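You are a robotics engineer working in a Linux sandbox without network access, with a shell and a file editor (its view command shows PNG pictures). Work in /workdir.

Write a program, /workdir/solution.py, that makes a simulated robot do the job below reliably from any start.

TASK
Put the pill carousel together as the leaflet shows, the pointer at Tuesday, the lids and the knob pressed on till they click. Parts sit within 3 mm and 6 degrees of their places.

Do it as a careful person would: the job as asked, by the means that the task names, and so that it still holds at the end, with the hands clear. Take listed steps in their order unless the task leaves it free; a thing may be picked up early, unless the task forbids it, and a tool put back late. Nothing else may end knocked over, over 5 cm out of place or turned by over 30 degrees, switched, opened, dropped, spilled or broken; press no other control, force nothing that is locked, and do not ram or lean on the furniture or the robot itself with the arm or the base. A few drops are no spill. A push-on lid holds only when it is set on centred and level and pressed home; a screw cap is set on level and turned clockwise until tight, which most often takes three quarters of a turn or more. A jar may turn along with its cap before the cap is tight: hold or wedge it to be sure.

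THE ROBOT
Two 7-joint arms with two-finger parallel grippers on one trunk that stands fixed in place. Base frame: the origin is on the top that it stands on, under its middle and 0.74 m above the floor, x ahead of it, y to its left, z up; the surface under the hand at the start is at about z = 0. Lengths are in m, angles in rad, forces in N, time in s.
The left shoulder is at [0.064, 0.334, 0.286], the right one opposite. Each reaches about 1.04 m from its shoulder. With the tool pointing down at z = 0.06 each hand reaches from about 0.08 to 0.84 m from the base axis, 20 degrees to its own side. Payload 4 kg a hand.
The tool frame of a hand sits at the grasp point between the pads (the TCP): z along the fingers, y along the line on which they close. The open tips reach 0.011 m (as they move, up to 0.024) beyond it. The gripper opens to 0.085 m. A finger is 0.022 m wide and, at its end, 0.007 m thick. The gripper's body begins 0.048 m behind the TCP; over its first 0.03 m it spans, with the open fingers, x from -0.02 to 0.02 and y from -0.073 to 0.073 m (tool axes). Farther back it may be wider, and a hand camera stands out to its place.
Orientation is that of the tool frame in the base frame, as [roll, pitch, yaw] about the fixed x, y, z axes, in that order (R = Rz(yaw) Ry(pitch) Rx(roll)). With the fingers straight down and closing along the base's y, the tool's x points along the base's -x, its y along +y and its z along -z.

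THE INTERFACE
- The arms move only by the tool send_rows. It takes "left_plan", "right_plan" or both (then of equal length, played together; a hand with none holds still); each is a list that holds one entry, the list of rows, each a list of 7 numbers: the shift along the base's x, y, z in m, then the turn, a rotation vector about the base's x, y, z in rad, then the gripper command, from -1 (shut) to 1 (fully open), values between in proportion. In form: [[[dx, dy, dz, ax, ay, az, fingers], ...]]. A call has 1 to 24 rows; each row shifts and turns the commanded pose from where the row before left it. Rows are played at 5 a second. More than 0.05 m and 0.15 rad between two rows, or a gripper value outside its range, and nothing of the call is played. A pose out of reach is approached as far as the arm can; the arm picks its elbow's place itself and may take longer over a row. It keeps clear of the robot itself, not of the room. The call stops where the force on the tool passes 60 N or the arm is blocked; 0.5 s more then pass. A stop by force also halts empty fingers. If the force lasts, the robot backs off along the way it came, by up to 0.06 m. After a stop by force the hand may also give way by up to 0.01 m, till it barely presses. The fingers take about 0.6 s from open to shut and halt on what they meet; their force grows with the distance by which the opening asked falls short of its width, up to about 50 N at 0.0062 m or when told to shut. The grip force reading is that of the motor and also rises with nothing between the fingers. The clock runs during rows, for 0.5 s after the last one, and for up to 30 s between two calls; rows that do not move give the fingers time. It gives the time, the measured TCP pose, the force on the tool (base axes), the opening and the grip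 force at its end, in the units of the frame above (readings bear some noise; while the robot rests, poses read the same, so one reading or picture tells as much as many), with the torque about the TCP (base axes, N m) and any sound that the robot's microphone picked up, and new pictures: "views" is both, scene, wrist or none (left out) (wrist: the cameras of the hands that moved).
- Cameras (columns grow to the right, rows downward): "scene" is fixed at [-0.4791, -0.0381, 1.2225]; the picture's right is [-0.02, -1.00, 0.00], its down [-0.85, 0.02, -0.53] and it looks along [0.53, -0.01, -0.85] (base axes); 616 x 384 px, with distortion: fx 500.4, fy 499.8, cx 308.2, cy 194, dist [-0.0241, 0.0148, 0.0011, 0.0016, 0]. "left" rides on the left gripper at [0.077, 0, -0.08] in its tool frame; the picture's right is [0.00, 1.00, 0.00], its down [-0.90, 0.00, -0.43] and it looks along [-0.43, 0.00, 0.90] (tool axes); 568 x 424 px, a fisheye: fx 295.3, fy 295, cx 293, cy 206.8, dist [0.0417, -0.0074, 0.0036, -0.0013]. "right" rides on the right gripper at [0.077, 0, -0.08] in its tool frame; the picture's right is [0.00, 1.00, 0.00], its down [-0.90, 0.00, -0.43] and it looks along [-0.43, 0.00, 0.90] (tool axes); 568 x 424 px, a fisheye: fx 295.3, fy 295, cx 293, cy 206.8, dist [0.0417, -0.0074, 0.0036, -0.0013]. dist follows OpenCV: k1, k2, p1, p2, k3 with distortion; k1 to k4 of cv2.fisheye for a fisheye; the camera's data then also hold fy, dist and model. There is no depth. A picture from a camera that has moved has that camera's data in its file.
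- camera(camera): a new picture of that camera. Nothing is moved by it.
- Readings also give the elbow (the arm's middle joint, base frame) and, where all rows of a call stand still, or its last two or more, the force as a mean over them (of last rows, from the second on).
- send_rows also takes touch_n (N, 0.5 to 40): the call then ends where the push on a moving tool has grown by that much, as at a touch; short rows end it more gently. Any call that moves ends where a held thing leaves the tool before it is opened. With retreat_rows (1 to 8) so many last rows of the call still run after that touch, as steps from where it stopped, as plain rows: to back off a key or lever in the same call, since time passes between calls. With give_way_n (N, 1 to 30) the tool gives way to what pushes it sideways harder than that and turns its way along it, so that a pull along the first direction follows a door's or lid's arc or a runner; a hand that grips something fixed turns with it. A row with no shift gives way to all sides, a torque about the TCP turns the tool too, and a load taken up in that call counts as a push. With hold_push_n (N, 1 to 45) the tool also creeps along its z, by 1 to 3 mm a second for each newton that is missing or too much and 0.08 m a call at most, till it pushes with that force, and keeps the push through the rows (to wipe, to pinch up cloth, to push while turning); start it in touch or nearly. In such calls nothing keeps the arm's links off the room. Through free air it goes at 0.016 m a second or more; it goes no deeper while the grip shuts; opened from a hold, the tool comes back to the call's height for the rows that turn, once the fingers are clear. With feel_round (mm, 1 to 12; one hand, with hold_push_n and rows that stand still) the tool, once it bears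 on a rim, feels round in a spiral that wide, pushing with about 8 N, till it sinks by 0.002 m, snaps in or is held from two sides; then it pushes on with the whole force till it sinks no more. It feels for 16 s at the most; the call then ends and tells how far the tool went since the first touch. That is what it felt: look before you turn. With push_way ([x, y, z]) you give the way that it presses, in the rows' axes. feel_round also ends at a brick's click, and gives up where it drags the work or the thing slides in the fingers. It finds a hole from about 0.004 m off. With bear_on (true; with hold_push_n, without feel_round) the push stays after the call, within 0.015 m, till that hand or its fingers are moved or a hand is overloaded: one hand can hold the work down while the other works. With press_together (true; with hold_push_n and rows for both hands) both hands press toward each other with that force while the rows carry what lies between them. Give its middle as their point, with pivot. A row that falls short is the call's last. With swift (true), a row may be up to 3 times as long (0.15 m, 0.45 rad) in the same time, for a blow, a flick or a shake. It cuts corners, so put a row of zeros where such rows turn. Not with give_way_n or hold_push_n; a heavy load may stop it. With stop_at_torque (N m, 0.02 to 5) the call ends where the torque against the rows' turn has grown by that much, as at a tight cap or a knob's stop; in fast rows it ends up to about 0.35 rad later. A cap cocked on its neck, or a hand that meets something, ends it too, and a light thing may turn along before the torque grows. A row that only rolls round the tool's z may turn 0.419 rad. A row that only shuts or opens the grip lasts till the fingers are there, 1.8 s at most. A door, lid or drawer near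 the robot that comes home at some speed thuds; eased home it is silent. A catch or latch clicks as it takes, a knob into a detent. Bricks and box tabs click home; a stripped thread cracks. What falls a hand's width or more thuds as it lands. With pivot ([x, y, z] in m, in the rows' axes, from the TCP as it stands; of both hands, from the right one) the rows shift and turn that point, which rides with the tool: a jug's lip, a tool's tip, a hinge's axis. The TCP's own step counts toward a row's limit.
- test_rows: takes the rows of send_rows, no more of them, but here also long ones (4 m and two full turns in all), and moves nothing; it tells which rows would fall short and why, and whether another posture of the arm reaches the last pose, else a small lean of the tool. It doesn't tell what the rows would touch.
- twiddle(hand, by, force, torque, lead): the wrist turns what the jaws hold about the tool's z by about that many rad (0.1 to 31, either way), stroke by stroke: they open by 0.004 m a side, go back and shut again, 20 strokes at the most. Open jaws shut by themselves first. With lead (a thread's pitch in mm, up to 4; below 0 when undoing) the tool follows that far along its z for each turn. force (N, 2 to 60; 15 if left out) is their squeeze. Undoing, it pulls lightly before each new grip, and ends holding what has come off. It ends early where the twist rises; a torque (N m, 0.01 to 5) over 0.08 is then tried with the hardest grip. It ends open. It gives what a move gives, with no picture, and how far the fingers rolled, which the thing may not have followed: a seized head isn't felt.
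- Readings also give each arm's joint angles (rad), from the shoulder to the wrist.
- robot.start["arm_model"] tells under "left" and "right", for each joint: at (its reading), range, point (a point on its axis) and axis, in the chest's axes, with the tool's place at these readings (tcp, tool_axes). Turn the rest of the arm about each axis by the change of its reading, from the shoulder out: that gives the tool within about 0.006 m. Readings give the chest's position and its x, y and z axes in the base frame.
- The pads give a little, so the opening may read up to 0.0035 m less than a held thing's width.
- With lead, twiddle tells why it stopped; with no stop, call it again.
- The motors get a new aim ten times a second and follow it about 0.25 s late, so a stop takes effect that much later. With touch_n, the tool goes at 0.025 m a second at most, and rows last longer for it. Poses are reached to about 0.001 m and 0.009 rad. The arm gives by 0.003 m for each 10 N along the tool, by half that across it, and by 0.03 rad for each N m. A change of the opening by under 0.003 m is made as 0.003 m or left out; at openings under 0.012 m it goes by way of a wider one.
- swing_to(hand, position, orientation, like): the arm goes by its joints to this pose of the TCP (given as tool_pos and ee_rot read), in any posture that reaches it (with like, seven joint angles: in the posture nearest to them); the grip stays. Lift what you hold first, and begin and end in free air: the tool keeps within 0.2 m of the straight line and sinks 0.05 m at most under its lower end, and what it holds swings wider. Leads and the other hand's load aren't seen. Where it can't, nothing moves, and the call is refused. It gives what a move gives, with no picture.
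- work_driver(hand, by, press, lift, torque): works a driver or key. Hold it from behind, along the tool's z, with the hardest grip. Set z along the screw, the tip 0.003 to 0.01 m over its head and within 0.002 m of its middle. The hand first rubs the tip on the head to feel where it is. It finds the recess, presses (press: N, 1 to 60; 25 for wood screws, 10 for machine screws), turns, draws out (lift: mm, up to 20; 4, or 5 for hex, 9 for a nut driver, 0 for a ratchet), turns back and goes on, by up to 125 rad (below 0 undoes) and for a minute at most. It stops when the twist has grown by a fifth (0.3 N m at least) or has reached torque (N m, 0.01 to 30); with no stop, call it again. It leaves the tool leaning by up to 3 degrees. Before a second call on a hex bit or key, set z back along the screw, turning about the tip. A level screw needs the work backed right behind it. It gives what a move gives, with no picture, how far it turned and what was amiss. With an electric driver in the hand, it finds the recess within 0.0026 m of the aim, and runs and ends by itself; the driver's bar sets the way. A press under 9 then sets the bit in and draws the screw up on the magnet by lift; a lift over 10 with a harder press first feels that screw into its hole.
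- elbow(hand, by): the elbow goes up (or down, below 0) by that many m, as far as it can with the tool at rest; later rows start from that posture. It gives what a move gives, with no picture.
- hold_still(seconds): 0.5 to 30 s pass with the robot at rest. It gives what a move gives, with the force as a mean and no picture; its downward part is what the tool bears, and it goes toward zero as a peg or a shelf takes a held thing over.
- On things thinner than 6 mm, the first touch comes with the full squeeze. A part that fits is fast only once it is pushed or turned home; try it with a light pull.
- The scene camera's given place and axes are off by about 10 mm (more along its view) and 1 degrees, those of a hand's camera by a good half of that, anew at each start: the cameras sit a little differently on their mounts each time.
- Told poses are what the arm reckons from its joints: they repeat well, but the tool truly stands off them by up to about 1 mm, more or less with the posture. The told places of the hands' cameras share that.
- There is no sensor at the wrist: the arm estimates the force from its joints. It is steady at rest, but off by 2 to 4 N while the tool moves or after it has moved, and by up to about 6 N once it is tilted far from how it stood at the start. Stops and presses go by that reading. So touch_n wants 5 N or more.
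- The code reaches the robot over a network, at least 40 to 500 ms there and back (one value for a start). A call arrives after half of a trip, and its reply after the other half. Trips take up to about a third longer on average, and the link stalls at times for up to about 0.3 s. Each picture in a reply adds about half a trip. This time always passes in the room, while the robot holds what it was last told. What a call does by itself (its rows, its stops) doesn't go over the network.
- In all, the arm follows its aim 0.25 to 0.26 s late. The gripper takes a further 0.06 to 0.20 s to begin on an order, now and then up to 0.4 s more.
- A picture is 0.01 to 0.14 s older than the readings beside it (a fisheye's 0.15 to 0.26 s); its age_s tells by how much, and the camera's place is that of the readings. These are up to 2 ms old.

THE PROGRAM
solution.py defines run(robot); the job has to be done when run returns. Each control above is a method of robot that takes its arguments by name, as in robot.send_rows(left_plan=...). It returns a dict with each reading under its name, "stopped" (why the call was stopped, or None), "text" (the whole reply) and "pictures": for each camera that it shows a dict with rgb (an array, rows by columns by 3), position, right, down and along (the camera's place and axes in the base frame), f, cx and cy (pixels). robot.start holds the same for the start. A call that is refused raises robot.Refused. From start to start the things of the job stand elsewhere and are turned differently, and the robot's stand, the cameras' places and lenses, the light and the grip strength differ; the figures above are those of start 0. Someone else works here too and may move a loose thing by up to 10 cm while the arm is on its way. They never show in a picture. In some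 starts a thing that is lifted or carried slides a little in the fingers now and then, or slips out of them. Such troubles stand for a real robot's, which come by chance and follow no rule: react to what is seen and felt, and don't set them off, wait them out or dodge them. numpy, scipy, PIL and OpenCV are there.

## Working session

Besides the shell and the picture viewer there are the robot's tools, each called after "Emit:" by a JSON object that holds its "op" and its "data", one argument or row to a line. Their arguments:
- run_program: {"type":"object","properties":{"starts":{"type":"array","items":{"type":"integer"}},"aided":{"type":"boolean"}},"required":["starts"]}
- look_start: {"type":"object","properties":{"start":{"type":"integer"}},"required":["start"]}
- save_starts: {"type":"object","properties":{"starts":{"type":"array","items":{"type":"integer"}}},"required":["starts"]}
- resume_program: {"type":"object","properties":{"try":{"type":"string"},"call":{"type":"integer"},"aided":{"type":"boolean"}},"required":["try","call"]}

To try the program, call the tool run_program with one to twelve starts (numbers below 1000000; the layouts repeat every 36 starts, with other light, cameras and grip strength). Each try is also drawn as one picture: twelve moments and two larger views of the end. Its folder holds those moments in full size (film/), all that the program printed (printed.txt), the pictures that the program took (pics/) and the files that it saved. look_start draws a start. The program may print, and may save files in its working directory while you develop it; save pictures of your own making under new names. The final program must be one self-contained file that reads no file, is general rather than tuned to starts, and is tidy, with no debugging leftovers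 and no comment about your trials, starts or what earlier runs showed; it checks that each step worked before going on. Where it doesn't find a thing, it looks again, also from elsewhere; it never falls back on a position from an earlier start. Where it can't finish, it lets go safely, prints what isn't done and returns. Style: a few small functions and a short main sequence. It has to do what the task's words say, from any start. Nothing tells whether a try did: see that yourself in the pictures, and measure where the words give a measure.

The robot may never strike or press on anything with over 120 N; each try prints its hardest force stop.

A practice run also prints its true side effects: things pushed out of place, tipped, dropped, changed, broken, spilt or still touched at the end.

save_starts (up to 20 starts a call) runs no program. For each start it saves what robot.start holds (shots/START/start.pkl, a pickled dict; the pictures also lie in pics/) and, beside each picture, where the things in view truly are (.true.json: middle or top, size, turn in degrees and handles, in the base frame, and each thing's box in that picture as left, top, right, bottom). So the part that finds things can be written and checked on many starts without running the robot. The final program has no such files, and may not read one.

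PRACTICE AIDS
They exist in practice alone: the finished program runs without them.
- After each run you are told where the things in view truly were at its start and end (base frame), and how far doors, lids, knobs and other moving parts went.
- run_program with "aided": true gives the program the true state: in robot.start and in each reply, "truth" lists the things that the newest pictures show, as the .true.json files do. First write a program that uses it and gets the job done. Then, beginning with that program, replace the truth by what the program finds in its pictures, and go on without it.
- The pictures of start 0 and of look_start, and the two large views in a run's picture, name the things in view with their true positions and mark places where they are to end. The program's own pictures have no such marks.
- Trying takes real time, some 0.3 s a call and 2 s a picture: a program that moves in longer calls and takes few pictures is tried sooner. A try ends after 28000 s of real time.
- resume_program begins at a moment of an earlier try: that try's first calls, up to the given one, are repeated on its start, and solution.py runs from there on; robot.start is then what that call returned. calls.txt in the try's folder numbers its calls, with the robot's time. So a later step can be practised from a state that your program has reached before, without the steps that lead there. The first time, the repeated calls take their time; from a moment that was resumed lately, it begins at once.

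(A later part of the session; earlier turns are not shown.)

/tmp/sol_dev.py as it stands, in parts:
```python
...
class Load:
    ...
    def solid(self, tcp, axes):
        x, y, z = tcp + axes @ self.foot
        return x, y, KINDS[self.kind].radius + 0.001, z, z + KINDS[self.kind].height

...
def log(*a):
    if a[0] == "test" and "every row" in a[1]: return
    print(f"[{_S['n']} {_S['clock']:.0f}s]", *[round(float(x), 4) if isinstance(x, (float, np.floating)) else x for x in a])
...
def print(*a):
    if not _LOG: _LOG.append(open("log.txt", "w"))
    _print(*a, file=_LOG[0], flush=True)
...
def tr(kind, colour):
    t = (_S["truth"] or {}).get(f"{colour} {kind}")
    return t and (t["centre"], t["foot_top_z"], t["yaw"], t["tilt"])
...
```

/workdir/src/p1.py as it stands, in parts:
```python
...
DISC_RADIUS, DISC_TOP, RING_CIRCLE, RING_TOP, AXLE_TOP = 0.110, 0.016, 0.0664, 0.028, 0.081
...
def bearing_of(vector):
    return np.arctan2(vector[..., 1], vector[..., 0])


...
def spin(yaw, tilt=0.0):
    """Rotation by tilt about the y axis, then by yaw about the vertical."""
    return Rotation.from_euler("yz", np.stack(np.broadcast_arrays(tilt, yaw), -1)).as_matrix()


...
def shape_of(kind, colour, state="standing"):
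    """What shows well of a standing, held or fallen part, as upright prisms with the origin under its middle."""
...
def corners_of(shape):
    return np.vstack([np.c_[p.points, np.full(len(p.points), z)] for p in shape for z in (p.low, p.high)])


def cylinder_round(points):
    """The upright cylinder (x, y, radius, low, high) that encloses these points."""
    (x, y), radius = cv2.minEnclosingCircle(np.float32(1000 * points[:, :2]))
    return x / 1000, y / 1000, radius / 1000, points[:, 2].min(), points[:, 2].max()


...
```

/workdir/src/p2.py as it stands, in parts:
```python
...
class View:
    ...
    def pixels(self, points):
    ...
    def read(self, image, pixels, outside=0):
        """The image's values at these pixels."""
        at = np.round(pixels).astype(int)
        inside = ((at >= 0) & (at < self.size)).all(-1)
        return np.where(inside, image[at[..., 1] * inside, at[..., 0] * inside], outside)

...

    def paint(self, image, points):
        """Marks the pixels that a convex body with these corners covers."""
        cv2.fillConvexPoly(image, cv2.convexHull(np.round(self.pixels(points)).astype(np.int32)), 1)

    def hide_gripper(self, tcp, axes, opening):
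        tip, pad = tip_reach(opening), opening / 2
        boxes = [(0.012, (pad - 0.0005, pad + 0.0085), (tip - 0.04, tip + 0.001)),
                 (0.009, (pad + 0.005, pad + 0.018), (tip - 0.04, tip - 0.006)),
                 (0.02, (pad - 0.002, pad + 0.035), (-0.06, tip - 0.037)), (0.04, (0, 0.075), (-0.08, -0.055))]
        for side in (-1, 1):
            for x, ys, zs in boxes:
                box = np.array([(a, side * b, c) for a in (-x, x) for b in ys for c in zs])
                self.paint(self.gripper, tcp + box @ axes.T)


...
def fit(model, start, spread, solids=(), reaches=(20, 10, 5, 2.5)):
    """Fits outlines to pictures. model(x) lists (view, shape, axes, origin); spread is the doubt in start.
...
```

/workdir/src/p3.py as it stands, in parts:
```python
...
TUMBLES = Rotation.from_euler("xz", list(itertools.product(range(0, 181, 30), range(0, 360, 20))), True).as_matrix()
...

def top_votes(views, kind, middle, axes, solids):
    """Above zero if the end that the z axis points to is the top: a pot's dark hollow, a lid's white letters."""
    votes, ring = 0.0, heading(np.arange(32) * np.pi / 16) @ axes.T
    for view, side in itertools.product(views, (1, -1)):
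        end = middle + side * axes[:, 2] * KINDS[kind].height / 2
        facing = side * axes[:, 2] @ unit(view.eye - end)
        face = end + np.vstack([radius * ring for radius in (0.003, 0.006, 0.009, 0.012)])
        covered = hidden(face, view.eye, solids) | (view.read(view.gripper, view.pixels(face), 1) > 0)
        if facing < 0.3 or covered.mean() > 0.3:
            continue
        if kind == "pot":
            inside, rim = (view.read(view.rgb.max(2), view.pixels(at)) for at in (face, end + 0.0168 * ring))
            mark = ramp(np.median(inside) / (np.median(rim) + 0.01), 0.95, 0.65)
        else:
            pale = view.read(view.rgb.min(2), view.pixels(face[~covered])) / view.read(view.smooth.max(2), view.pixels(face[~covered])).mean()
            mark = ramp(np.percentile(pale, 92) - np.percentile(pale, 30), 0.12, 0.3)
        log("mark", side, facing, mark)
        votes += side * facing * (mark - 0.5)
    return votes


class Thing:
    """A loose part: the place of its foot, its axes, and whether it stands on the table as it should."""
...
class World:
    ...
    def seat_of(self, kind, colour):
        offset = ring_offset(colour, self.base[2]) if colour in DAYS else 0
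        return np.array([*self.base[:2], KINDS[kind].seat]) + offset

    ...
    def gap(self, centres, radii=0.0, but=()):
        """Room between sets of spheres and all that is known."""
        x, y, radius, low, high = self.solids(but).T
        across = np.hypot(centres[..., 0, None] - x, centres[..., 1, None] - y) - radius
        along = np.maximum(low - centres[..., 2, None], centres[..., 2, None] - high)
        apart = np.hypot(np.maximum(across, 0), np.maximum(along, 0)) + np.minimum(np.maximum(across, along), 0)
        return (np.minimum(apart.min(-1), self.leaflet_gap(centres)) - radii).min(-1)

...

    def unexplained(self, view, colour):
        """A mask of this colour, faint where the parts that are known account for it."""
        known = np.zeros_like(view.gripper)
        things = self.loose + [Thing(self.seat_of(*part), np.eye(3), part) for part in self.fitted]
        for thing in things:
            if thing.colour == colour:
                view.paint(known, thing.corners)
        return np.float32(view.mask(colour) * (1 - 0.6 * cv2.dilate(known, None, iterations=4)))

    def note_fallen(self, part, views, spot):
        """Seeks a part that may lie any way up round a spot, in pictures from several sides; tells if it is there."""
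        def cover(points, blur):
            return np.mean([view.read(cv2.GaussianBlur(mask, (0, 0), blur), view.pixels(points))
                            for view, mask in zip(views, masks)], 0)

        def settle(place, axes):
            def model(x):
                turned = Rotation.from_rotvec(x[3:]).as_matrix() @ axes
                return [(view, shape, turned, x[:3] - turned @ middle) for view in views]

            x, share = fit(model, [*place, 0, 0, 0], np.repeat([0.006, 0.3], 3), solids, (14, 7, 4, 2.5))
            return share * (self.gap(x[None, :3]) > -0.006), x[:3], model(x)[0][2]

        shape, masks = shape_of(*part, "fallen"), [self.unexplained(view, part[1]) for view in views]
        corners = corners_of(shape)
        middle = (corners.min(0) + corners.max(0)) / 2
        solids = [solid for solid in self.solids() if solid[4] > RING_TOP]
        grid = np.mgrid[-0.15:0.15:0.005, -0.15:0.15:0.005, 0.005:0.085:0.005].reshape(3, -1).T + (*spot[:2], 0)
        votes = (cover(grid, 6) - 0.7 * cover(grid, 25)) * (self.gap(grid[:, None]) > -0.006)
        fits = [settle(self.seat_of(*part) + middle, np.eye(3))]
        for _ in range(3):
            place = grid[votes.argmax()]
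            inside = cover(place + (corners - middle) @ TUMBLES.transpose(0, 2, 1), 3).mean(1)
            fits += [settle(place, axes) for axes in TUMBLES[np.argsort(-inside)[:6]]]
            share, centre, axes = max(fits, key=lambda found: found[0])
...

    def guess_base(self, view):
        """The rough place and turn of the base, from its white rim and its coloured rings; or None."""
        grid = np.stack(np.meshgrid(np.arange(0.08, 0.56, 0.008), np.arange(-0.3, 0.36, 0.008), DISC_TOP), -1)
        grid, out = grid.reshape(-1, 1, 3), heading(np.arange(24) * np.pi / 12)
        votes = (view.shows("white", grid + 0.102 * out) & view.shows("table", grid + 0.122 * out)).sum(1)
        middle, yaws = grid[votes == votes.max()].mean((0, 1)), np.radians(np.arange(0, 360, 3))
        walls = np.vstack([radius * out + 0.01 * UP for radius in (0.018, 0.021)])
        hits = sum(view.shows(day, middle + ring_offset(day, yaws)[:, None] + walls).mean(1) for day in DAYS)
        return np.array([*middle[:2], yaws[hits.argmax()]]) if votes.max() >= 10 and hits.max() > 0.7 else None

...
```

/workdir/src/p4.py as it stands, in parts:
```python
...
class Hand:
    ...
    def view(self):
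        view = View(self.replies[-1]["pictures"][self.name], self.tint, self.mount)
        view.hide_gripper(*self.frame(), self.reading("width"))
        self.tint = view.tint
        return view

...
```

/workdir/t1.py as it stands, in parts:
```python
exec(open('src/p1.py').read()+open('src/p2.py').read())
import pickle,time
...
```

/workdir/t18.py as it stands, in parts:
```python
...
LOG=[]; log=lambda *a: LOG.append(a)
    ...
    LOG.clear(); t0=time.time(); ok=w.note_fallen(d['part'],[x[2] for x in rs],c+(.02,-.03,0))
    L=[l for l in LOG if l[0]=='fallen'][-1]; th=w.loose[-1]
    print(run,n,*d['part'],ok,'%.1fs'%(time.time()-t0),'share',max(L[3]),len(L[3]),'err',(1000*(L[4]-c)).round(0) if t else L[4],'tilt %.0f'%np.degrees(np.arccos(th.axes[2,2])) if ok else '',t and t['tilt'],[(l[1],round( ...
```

```bash
cd /workdir && python3 - <<'E'
s=open('src/p3.py').read()
a=s.index('    def unexplained('); b=s.index('    def guess_base(')
s=s[:a]+'''    def unexplained(self, view, colour):
        """A mask of this colour, at half strength where the parts that are known account for it."""
        things = self.loose + [Thing(self.seat_of(*part), np.eye(3), part) for part in self.fitted]
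        known = sum((view.covered_by(thing.corners) for thing in things if thing.colour == colour), view.gripper)
        mask = cv2.morphologyEx(view.mask(colour), cv2.MORPH_CLOSE, None, iterations=3)
        return np.float32(np.where(cv2.dilate(known, None, iterations=3), 0.5 * (mask | view.gripper), mask))

    def note_fallen(self, part, views, spot):
        """Seeks a part that may lie any way up round a spot, in pictures from several sides; tells if it is there."""
        masks = [self.unexplained(view, part[1]) for view in views]
        solids = [solid for solid in self.solids() if solid[4] > RING_TOP]
        grid = np.mgrid[-0.15:0.15:0.005, -0.15:0.15:0.005, 0.005:0.085:0.005].reshape(3, -1).T + (*spot[:2], 0)
        blobs = [cv2.GaussianBlur(mask, (0, 0), 6) - 0.7 * cv2.GaussianBlur(mask, (0, 0), 25) for mask in masks]
        votes = sum(view.read(blob, view.pixels(grid)) for view, blob in zip(views, blobs))
        votes *= self.gap(grid[:, None]) > -0.006
        found = [settle(part, views, masks, solids, self.seat_of(*part) + middle_of(*part), np.eye(3)[None])]
        for _ in range(3):
            place = grid[votes.argmax()]
            votes[np.linalg.norm(grid - place, axis=1) < 0.025] = -1
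            found.append(settle(part, views, masks, solids, place, TUMBLES))
        log("fallen", [(round(f[0], 2), f[1].round(3).tolist()) for f in found], tr(*part))
        match, centre, axes = max(found, key=lambda answer: answer[0] * (self.gap(answer[1][None]) > -0.006))
        if match < 0.4:
            return False
        top = top_votes(views, part[0], centre, axes, solids) if part[0] in ("pot", "lid") else axes[2, 2]
        axes = axes * (1, -1, -1) if top < 0 and part[0] != "knob" else axes
        if abs(axes[2, 2]) > 0.993:
            axes = spin(bearing_of(axes[:, 0])) * (1, np.sign(axes[2, 2]), np.sign(axes[2, 2]))
        place = centre - axes @ middle_of(*part)
        self.loose.append(Thing(place * (1, 1, abs(place[2]) > 0.004), axes, part))
        log("located", match, centre, axes[:, 2])
        return True

'''+s[b:]
s=s.replace('''def top_votes(''','''def settle(part, views, masks, solids, centre, turns):
    """Fits a part to pictures from a centre and the likeliest of these turns: its match, centre and axes."""
    def under(centre, axes):
        return np.concatenate([mask[view.covered_by(centre + corners @ axes.T) > 0] for view, mask in zip(views, masks)])

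    def model(x, axes):
        axes = Rotation.from_rotvec(x[3:]).as_matrix() @ axes
        return [(view, shape, axes, x[:3] - axes @ middle) for view in views]

    shape, middle, answers = shape_of(*part, "fallen"), middle_of(*part), []
    corners = corners_of(shape) - middle
    for start in sorted(turns, key=lambda axes: -np.sum(under(centre, axes) - 0.5))[:5]:
        x, share = fit(lambda x: model(x, start), [*centre, 0, 0, 0], np.repeat([0.006, 0.3], 3), solids, (14, 7, 4, 2.5))
        axes = model(x, start)[0][2]
        in_sight = np.mean([view.read(view.gripper, view.pixels(x[:3]), 1) == 0 for view in views]) > 0.6
        answers.append((share * np.sqrt(under(x[:3], axes).mean()) if in_sight else 0, x[:3], axes))
    return max(answers, key=lambda answer: answer[0])


def top_votes(''')
open('src/p3.py','w').write(s)
s=open('src/p2.py').read()
s=s.replace('''    def paint(self, image, points):
        """Marks the pixels that a convex body with these corners covers."""
        cv2.fillConvexPoly(image, cv2.convexHull(np.round(self.pixels(points)).astype(np.int32)), 1)
''','''    def covered_by(self, corners):
        """A mask of the pixels that a convex body covers."""
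        hull = cv2.convexHull(np.round(self.pixels(corners)).astype(np.int32))
        return cv2.fillConvexPoly(np.zeros_like(self.gripper), hull, 1)
''')
s=s.replace("self.paint(self.gripper, tcp + box @ axes.T)","self.gripper |= self.covered_by(tcp + box @ axes.T)")
open('src/p2.py','w').write(s)
s=open('src/p1.py').read()
s=s.replace('''def cylinder_round(''','''def middle_of(kind, colour):
    corners = corners_of(shape_of(kind, colour, "fallen"))
    return (corners.min(0) + corners.max(0)) / 2


def cylinder_round(''')
open('src/p1.py','w').write(s)
s=open('t18.py').read()
a=s.index("    L=[l for")
s=s[:a]+'''    L=[l for l in LOG if l[0]=='fallen'][-1]; M=[l for l in LOG if l[0]=='located']; th=w.loose[-1]
    print(run,n,*d['part'],[q[0] for q in L[1]],*(['err',(1000*(M[0][2]-c)).round(0) if t else M[0][2],'tilt %.0f'%np.degrees(np.arccos(th.axes[2,2]))] if ok else ['NONE']),t and t['tilt'])
'''
open('t18.py','w').write(s)
E
python3 t18.py 2>&1 | sed 's/np.float64//g; s/[()]//g'
```

```text
1 48 column grey [0, 0.57, 0.73, 0.76] err [-0.  1.  1.] tilt 88 90
1 67 pot green [0.17, 0.58, 0.59, 0.59] err [-0.  3.  4.] tilt 118 90
1 98 pot yellow [0.44, 0.53, 0.53, 0.48] err [-2. -3.  0.] tilt 147 90
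1 117 pot orange [0.3, 0.51, 0.49, 0.54] err [4. 0. 3.] tilt 137 90
1 140 pot red [0, 0.88, 0.55, 0.87] err [-0.  1.  0.] tilt 90 90
1 160 pot pink [0, 0.8, 0.48, 0.52] err [ 1.  1. -1.] tilt 85 90
1 179 pot purple [0, 0.78, 0.44, 0.49] err [0. 2. 1.] tilt 84 90
1 209 pot blue [0.31, 0.58, 0.59, 0.58] err [-3.  3.  9.] tilt 137 90
1 255 lid red [0, 0.53, 0.57, 0.6] err [ 0.183 -0.354  0.005] tilt 64 None
1 329 knob white [0, 0.84, 0.59, 0.84] err [0.381 0.254 0.025] tilt 0 None
11 51 column grey [0.11, 0.78, 0.78, 0.81] err [-2.  2. -0.] tilt 81 90
11 110 pot yellow [0, 0.13, 0.02, 0.64] err [ 1.  4. 11.] tilt 150 90
11 133 pot orange [0, 0.93, 0.38, 0.85] err [-0.  1. -0.] tilt 91 90
11 151 pot red [0.28, 0.5, 0.56, 0.42] err [-3.  2.  6.] tilt 76 90
11 174 pot pink [0.35, 0.65, 0.73, 0.63] err [-2.  0.  5.] tilt 145 66
11 195 pot purple [0, 0.7, 0.45, 0.34] err [ 0.  1. -0.] tilt 85 90
11 229 pot blue [0.31, 0.46, 0.38, 0.44] err [-2. -2.  5.] tilt 150 90
11 249 lid green [0, 0.4, 0.61, 0.4] err [-1.  2.  7.] tilt 33 15
11 272 lid yellow [0, 0.99, 0.97, 0.98] err [-1.  1.  4.] tilt 153 180
11 293 lid orange [0, 0.91, 0.92, 0.91] err [ 0.413 -0.308  0.008] tilt 129 None
11 388 knob white [0.3, 0.37, 0.34, 0.39] NONE None
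14 72 pot green [0.15, 0.69, 0.61, 0.4] err [ 1.  1. -0.] tilt 45 53
14 91 pot yellow [0.32, 0.47, 0.41, 0.51] err [1. 4. 9.] tilt 159 90
14 112 pot orange [0, 0.59, 0.49, 0.59] err [-3.  1.  0.] tilt 141 90
14 130 pot red [0, 0.59, 0.56, 0.59] err [ 1. -2.  4.] tilt 139 90
14 152 pot pink [0, 0.57, 0.57, 0.56] err [2. 1. 2.] tilt 76 90
14 175 pot purple [0, 0.55, 0.55, 0.78] err [-0. -0. -4.] tilt 83 90
14 222 lid green [0, 0.88, 0.86, 0.87] err [ 0.358 -0.334  0.005] tilt 136 None
14 242 lid yellow [0, 0.98, 0.94, 0.97] err [ 0.38  -0.161  0.017] tilt 150 None
2 72 pot green [0, 0.73, 0.72, 0.6] err [-0. -1. -4.] tilt 105 90
2 103 pot orange [0, 0.62, 0.56, 0.48] err [-1. -4.  3.] tilt 137 90
2 126 pot red [0.5, 0.87, 0.86, 0.8] err [1. 1. 7.] tilt 0 0
2 171 pot blue [0.37, 0.93, 0.9, 0.93] err [-2. -1.  0.] tilt 0 0
2 210 lid red [0, 0.9, 0.88, 0.9] err [ 0.175 -0.181  0.007] tilt 142 None
2 263 lid blue [0, 0.85, 0.85, 0.72] err [ 0. -0.  0.] tilt 141 180
2 311 knob white [0.24, 0.35, 0.32, 0.39] NONE None
20 56 column grey [0, 0.57, 0.8, 0.78] err [ 1.  1. -2.] tilt 81 90
20 76 pot green [0.1, 0.49, 0.44, 0.46] err [ 3. -2.  9.] tilt 137 90
20 111 pot yellow [0.37, 0.71, 0.71, 0.77] err [-1.  1. -4.] tilt 0 0
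20 134 pot orange [0, 0.48, 0.56, 0.54] err [ 3. -3.  5.] tilt 138 90
20 155 pot red [0.37, 0.76, 0.91, 0.9] err [-1. -0.  3.] tilt 0 0
20 183 pot pink [0.13, 0.86, 0.85, 0.86] err [ 0.  0. -2.] tilt 180 180
20 202 pot purple [0, 0.55, 0.55, 0.26] err [ 3. -2.  0.] tilt 135 90
20 225 pot blue [0.23, 0.7, 0.65, 0.75] err [ 1.  0. -0.] tilt 0 0
20 248 lid green [0, 0.87, 0.86, 0.86] err [ 0.423 -0.169  0.   ] tilt 148 None
20 358 knob white [0.21, 0.42, 0.44, 0.42] err [0.369 0.116 0.018] tilt 132 None
```

```bash
cd /workdir && ls && cat build.sh && wc -l src/* src_v1/*
```

```text
__pycache__
body.py
build.sh
cal5.pkl
cam.py
geo.py
lib0.py
off.py
pics
runs
shots
show.py
solution.py
src
src_v1
start0
sumlog.py
t1.py
t10.py
t11.py
t12.py
t13.py
t14.py
t15.py
t16.py
t17.py
t18.py
t2.py
t3.py
t4.py
t5.py
t6.py
t7.py
t8.py
t9.py
v
cd /workdir; cat src/p[1-9].py > solution.py; for f in "$@"; do cat src/$f.py >> solution.py; done; python3 -m py_compile solution.py; wc -l solution.py
    57 src/dev.py
    57 src/exp.py
   134 src/p1.py
   206 src/p2.py
   291 src/p3.py
   195 src/p4.py
   349 src/p5.py
    57 src_v1/dev.py
    57 src_v1/exp.py
   114 src_v1/p1.py
   204 src_v1/p2.py
   197 src_v1/p3.py
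   196 src_v1/p4.py
   349 src_v1/p5.py
  2463 total
```

```bash
cd /workdir && cat src/p1.py src/p2.py
```

```text
"""Puts the pill carousel together: column, pots, lids, pointer and knob.

The hand cameras find the parts by colour and measure them by fitting their known
outlines. Each part is measured again in the fingers, in one picture with its seat,
and then set in by feel. Lengths are in m, angles in rad, all in the base frame.
"""
import contextlib
import copy
import itertools
import re
from collections import namedtuple

import cv2
import numpy as np
from scipy.optimize import least_squares
from scipy.spatial.transform import Rotation

# ------------------------------------------------------------------ the kit

DAYS = ("yellow", "green", "blue", "purple", "pink", "red", "orange")  # clockwise from Tuesday
LEAFLET_ORDER = ("green", "yellow", "orange", "red", "pink", "purple", "blue")
HUES = {"red": (1, 10), "orange": (20, 10), "yellow": (47, 16), "green": (118, 28),
        "blue": (220, 22), "purple": (273, 26), "pink": (335, 15)}  # middle and half width, degrees
SHADES = {"red": 1.12, "orange": 1.28, "yellow": 1.35, "green": 0.82, "blue": 1.01, "purple": 0.82, "pink": 1.25,
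          "grey": 0.68, "black": 0.35, "white": 1.4}  # brightness of a level face against the table's
DISC_RADIUS, DISC_TOP, RING_CIRCLE, RING_TOP, AXLE_TOP = 0.110, 0.016, 0.0664, 0.028, 0.081
LEAFLET_HALF, LEAFLET_BACK, LEAFLET_TOP = 0.213, 0.148, 0.267
WALL_BEHIND_LEAFLET, WALL_BESIDE_LEAFLET = 0.24, 0.72
UP = np.array([0.0, 0.0, 1.0])

Prism = namedtuple("Prism", "points normals low high colour edges")
Kind = namedtuple("Kind", "radius height seat mouth grip")
KINDS = {  # seat: height of its foot when home; mouth: where it meets its seat; grip: height of the finger tips
    "column": Kind(0.012, 0.046, DISC_TOP, AXLE_TOP, 0.022),
    "pot": Kind(0.018, 0.042, DISC_TOP, RING_TOP, 0.020),
    "lid": Kind(0.0214, 0.012, 0.050, 0.058, 0.002),
    "pointer": Kind(0.015, 0.009, 0.062, AXLE_TOP, 0.0018),
    "knob": Kind(0.0158, 0.026, 0.071, AXLE_TOP, 0.008),
}
ARROW = [(0.0122, -0.0088), (0.0284, -0.006), (0.0284, -0.012), (0.0476, 0.0),
         (0.0284, 0.012), (0.0284, 0.006), (0.0122, 0.0088)]


def heading(angle):
    return np.stack([np.cos(angle), np.sin(angle), np.zeros_like(angle)], -1)


def bearing_of(vector):
    return np.arctan2(vector[..., 1], vector[..., 0])


def unit(vector):
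    return vector / (np.linalg.norm(vector, axis=-1, keepdims=True) + 1e-12)


def wrap(angle):
    return (angle + np.pi) % (2 * np.pi) - np.pi


def spin(yaw, tilt=0.0):
    """Rotation by tilt about the y axis, then by yaw about the vertical."""
    return Rotation.from_euler("yz", np.stack(np.broadcast_arrays(tilt, yaw), -1)).as_matrix()


def circle(radius, low, high, colour, edges="top side foot", centre=(0, 0), count=48):
    """An upright cylinder, or with a negative radius a hole, and the edges of it that are looked for."""
    out = heading((np.arange(count) + 0.5) * 2 * np.pi / count)[:, :2]
    return Prism(centre + radius * out, out, low, high, colour, edges)


def polygon(corners, low, high, colour):
    points, normals = [], []
    for a, b in zip(np.array(corners), np.array(corners[1:])):
        length = np.linalg.norm(b - a)
        along = np.arange(0.0015, length - 0.001, 0.0015) / length
        points += [a + t * (b - a) for t in along]
        normals += [np.array([b[1] - a[1], a[0] - b[0]]) / length] * len(along)
    return Prism(np.array(points), np.array(normals), low, high, colour, "top foot")


def ring_offset(colour, yaw=0.0):
    """From the base's middle to a ring, when Tuesday lies in the direction yaw."""
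    return RING_CIRCLE * heading(yaw - DAYS.index(colour) * 2 * np.pi / 7)


def shape_of(kind, colour, state="standing"):
    """What shows well of a standing, held or fallen part, as upright prisms with the origin under its middle."""
    radius, height = KINDS[kind][:2]
    body = circle(radius, 0, height, colour)
    if kind == "pointer":
        return [body._replace(points=body.points[4:-4], normals=body.normals[4:-4]), polygon(ARROW, 0, height, colour)]
    if kind == "knob":
        rims = [circle(0.015, 0.012, height, colour, "top"), circle(0.0109, 0, 0.012, colour, "foot")]
        return [body._replace(low=height)] if state == "standing" else rims
    if kind == "lid" or state == "fallen":
        return [body]
    if kind == "pot":
        return [body._replace(edges="top side"), circle(-0.0157, 0, height, "bright", "top")]
    return [body, circle(-0.0054, height, height, "bright", "top foot", count=24)]


def base_shape(fitted=()):
    """The disc with its rings, and the lids that are on."""
    shape = [circle(DISC_RADIUS, 0, DISC_TOP, "white", "top foot", count=120)]
    for day in DAYS:
        centre, filled, lid = ring_offset(day)[:2], ("pot", day) in fitted, KINDS["lid"]
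        shape.append(circle(0.0221, DISC_TOP, RING_TOP, day, "foot" if filled else "top foot", centre, 36))
        if not filled:
            shape.append(circle(-0.0191, DISC_TOP, RING_TOP, day, "top foot", centre, 36))
        if ("lid", day) in fitted:
            shape.append(circle(lid.radius, lid.seat, lid.seat + lid.height, day, "top", centre, 36))
    return shape


def corners_of(shape):
    return np.vstack([np.c_[p.points, np.full(len(p.points), z)] for p in shape for z in (p.low, p.high)])


def middle_of(kind, colour):
    corners = corners_of(shape_of(kind, colour, "fallen"))
    return (corners.min(0) + corners.max(0)) / 2


def cylinder_round(points):
    """The upright cylinder (x, y, radius, low, high) that encloses these points."""
    (x, y), radius = cv2.minEnclosingCircle(np.float32(1000 * points[:, :2]))
    return x / 1000, y / 1000, radius / 1000, points[:, 2].min(), points[:, 2].max()


def tip_reach(opening):
    """How far the finger tips reach beyond the TCP."""
    return np.sqrt(0.055 ** 2 - (opening / 2 - 0.007) ** 2) - 0.031


# ------------------------------------------------------------------ seeing

TABLE_RGB = np.float32([0.88, 1.0, 0.85])


def ramp(value, zero, one):
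    return np.clip((value - zero) / (one - zero), 0, 1)


def likeness(rgb, colour):
    """From 0 to 1: how much balanced pixels look like the named colour."""
    flat = np.ascontiguousarray(rgb, np.float32).reshape(-1, 1, 3)
    hue, saturation, value = np.moveaxis(cv2.cvtColor(flat, cv2.COLOR_RGB2HSV).reshape(rgb.shape), -1, 0)
    if colour in HUES:
        middle, half = HUES[colour]
        return ramp(abs((hue - middle + 180) % 360 - 180), half + 3, half - 3) * ramp(saturation, 0.25, 0.4)
    if colour == "bright":
        return ramp(value / (value.max(-1, keepdims=True) + 0.01), 0.45, 0.8)
    green = (rgb[..., 1] - (rgb[..., 0] + rgb[..., 2]) / 2) / (value + 0.02)
    if colour == "table":
        return ramp(green, 0.06, 0.10) * ramp(saturation, 0.36, 0.28) * ramp(value, 0.3, 0.4)
    if colour == "black":
        return ramp(value, 0.65, 0.45) * ramp(saturation * value, 0.13, 0.08)
    neutral = ramp(green, 0.10, 0.06) * ramp(saturation, 0.3, 0.2)
    return neutral * (ramp(value, 1.2, 0.9) * ramp(value, 0.1, 0.2) if colour == "grey" else ramp(value, 0.5, 0.8))


class View:
    """A picture with its camera. Its colours are balanced on the table's."""

    def __init__(self, picture, tint=None, mount=np.zeros(6)):
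        self.picture = picture
        self.remount(mount)
        raw = picture["rgb"].astype(np.float32)
        self.size = np.array(raw.shape[1::-1])
        self.tint, level = self.table_colour(cv2.blur(raw, (5, 5))[2::4, 2::4].reshape(-1, 3) + 0.5, tint)
        self.rgb = raw / np.float32(self.tint * level) * TABLE_RGB
        self.smooth = cv2.GaussianBlur(self.rgb, (0, 0), 1.0)
        self.gripper = np.zeros(raw.shape[:2], np.uint8)
        self.masks = {}
        _, regions, stats, _ = cv2.connectedComponentsWithStats(cv2.erode(self.mask("table"), None, iterations=3))
        wide = np.r_[False, stats[1:, cv2.CC_STAT_AREA] > 8000]
        self.table = cv2.dilate(np.uint8(wide[regions]), None, iterations=4) & self.mask("table") > 0
        self.masks = {}

    def remount(self, mount):
        """Corrects the camera's told place by a shift and a turn in its own axes."""
        u, _, v = np.linalg.svd([self.picture[k] for k in ("right", "down", "along")])
        self.eye = self.picture["position"] + mount[:3] @ u @ v
        self.axes = Rotation.from_rotvec(mount[3:]).as_matrix() @ u @ v
        return self

    def table_colour(self, samples, tint):
        ratios = samples / samples[:, 1:2]
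        if tint is None:
            grid = np.stack(np.meshgrid(*(np.arange(2, n, 4) for n in self.size)), -1).reshape(-1, 2)
            x, y, _ = self.on_plane(grid, 0.0).T
            near = ratios[(x > 0.1) & (x < 0.55) & (abs(y) < 0.5) & (samples[:, 1] > 60)]
            greenness = -near.sum(1)
            tint = np.median(near[greenness > np.median(greenness)], 0)
        for _ in range(3):
            alike = (abs(ratios / tint - 1).max(1) < 0.04) & (samples[:, 1] > 50)
            if alike.sum() < 200:
                return tint, 120.0
            tint = np.median(ratios[alike], 0)
        return tint, np.median(samples[alike, 1])

    def pixels(self, points):
        p, local = self.picture, (points - self.eye) @ self.axes.T
        off_axis = np.hypot(local[..., 0], local[..., 1]) + 1e-12
        if p["model"] == "fisheye":
            r, terms = np.arctan2(off_axis, local[..., 2]), p["dist"]
        else:
            r, terms = off_axis / np.maximum(local[..., 2], 1e-3), p["dist"][:2]
        r = np.minimum(r, 1.5)
        scale = r * np.polyval([*terms[::-1], 1], r * r) / off_axis
        return local[..., :2] * scale[..., None] * (p["f"], p["fy"]) + (p["cx"], p["cy"])

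    def on_plane(self, pixels, height):
        p = self.picture
        lens = np.array([[p["f"], 0, p["cx"]], [0, p["fy"], p["cy"]], [0, 0, 1]])
        undo = cv2.fisheye.undistortPoints if p["model"] == "fisheye" else cv2.undistortPoints
        flat = undo(np.array(pixels, float).reshape(-1, 1, 2), lens, np.array(p["dist"], float))[:, 0]
        rays = np.c_[flat, np.ones(len(flat))] @ self.axes
        return self.eye + rays * ((height - self.eye[2]) / np.minimum(rays[:, 2], -1e-3))[:, None]

    def mask(self, colour):
        if colour not in self.masks:
            self.masks[colour] = ((likeness(self.smooth, colour) > 0.5) & (self.gripper == 0)).astype(np.uint8)
        return self.masks[colour]

    def read(self, image, pixels, outside=0):
        """The image's values at these pixels."""
        at = np.round(pixels).astype(int)
        inside = ((at >= 0) & (at < self.size)).all(-1)
        return np.where(inside, image[at[..., 1] * inside, at[..., 0] * inside], outside)

    def shows(self, colour, points):
        return self.read(self.mask(colour), self.pixels(points))

    def covered_by(self, corners):
        """A mask of the pixels that a convex body covers."""
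        hull = cv2.convexHull(np.round(self.pixels(corners)).astype(np.int32))
        return cv2.fillConvexPoly(np.zeros_like(self.gripper), hull, 1)

    def hide_gripper(self, tcp, axes, opening):
        tip, pad = tip_reach(opening), opening / 2
        boxes = [(0.012, (pad - 0.0005, pad + 0.0085), (tip - 0.04, tip + 0.001)),
                 (0.009, (pad + 0.005, pad + 0.018), (tip - 0.04, tip - 0.006)),
                 (0.02, (pad - 0.002, pad + 0.035), (-0.06, tip - 0.037)), (0.04, (0, 0.075), (-0.08, -0.055))]
        for side in (-1, 1):
            for x, ys, zs in boxes:
                box = np.array([(a, side * b, c) for a in (-x, x) for b in ys for c in zs])
                self.gripper |= self.covered_by(tcp + box @ axes.T)


def outline(prism, eye):
    """Points of a prism's silhouette, with the way it runs and the way out of it."""
    flat, normals = (np.c_[a, np.zeros(len(a))] for a in prism[:2])
    facing = ((eye - flat) * normals).sum(1) > 0
    rows = []
    for edge, z, way in (("top", prism.high, 1), ("foot", prism.low, -1)):
        rim = (facing != (way * (eye[2] - z) > 0)) & (edge in prism.edges)
        rows.append(np.hstack([flat + z * UP, np.cross(UP, normals), normals + way * UP])[rim])
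    for i in np.flatnonzero((facing[1:] != facing[:-1]) & ("side" in prism.edges)):
        for z in np.arange(prism.low + 0.002, prism.high - 0.001, 0.002):
            rows.append(np.r_[(flat[i] + flat[i + 1]) / 2 + z * UP, UP, normals[i]][None])
    return np.hsplit(np.vstack(rows), 3)


def hidden(points, eye, solids):
    """Which points lie behind one of the upright cylinders (x, y, radius, low, high)."""
    solids = np.reshape(solids, (-1, 5))
    ray = (points[:, None] + unit(eye - points)[:, None] * np.arange(0, 0.12, 0.003)[:, None])[:, :, None]
    across = np.hypot(ray[..., 0] - solids[:, 0], ray[..., 1] - solids[:, 1])
    return ((across < solids[:, 2]) & (ray[..., 2] > solids[:, 3]) & (ray[..., 2] < solids[:, 4])).any((1, 2))


def find_edges(view, prism, axes, origin, reach, solids):
    """Seeks a prism's outline within reach pixels: its points, the pixels found, their normals, which count."""
    local, run, out = outline(prism, (view.eye - origin) @ axes)
    points = local @ axes.T + origin
    at = view.pixels(points)
    run, out = (view.pixels(points + 1e-4 * way @ axes.T) - at for way in (run, out))
    normal = unit(run[:, ::-1] * (1, -1))
    normal *= np.sign((normal * out).sum(1, keepdims=True))
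    seen = ~hidden(points, view.eye, solids)
    for step in (-3, 3):
        seen &= view.read(view.gripper, at + step * normal, 1) == 0
    local, at, normal = local[seen], at[seen], normal[seen]
    if not seen.any():
        return local, at, normal, np.zeros(0, bool)
    steps = np.arange(-reach - 2.5, reach + 2.6, 0.5)
    probe = (at[:, None] + steps[:, None] * normal[:, None]).astype(np.float32)
    profile = cv2.blur(cv2.remap(view.rgb, probe, None, cv2.INTER_LINEAR, borderMode=cv2.BORDER_REPLICATE), (3, 1))
    like = likeness(profile, prism.colour)
    contrast = np.linalg.norm(profile[:, 7:-3] - profile[:, 3:-7], axis=2)
    spill = 0.95 if prism.colour in HUES else 0.6
    score = np.minimum(contrast, 0.25) * like[:, :-10] * (1 - spill * like[:, 10:])
    best = (score * (1 - 0.4 * (steps[5:-5] / reach) ** 2)).argmax(1)
    weight = contrast ** 3 * (abs(np.arange(contrast.shape[1]) - best[:, None]) <= 3) + 1e-12
    shift = (weight * steps[5:-5]).sum(1) / weight.sum(1)
    return local, at + shift[:, None] * normal, normal, score.max(1) > 0.04


def fit(model, start, spread, solids=(), reaches=(20, 10, 5, 2.5)):
    """Fits outlines to pictures. model(x) lists (view, shape, axes, origin); spread is the doubt in start.

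    Returns x and the share of the visible outline that then lies on an edge."""
    x = start = np.array(start, float)
    for reach in reaches:
        marks = [[np.concatenate(column) for column in
                  zip(*(find_edges(view, prism, axes, origin, reach, solids) for prism in shape))]
                 for view, shape, axes, origin in model(x)]
        total = sum(len(mark[0]) for mark in marks)
        if sum(mark[3].sum() for mark in marks) < 12:
            return start, 0.0

        def misses(offset):
            rows = [((view.pixels(local @ axes.T + origin) - at) * normal).sum(1)[good]
                    for (view, _, axes, origin), (local, at, normal, good) in zip(model(start + offset * spread), marks)]
            return np.concatenate(rows + [0.4 * offset] * 4)

        result = least_squares(misses, (x - start) / spread, loss="cauchy", f_scale=reach / 4, max_nfev=15)
        x = start + result.x * spread
    return x, (abs(result.fun[:-4 * len(x)]) < 1).sum() / total


def find_leaflet(views):
    """Place and turn (x, y, yaw) of the leaflet: paper inside its border, table outside."""
    slope = unit(np.array([LEAFLET_BACK, 0, LEAFLET_TOP]))
    border = [((0, y, 0), -slope) for y in np.linspace(-0.19, 0.19, 12)]
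    border += [(slope * s + (0, side * LEAFLET_HALF, 0), (0, side, 0))
               for s in np.linspace(0.03, 0.2, 7) for side in (-1, 1)]
    border, out = np.moveaxis(np.array(border, float), 1, 0)
    best = np.array([0.5, 0.0, 0.0])
    for step, counts in ((0.02, (10, 18, 13)), (0.007, (4, 4, 4)), (0.003, (3, 3, 3))):
        grid = np.stack(np.meshgrid(*(np.arange(-n, n + 1) for n in counts)), -1).reshape(-1, 3)
        poses = best + grid * step * np.array([1, 1, 4])
        turns = spin(poses[:, 2]).transpose(0, 2, 1)
        inner, outer = ((border + way * 1.2 * step * out) @ turns + (poses * (1, 1, 0))[:, None] for way in (-1, 1))
        votes = sum((view.shows("white", inner) & view.shows("table", outer)).sum(1) for view in views)
        best = poses[votes >= 0.97 * votes.max()].mean(0)
    return best
```

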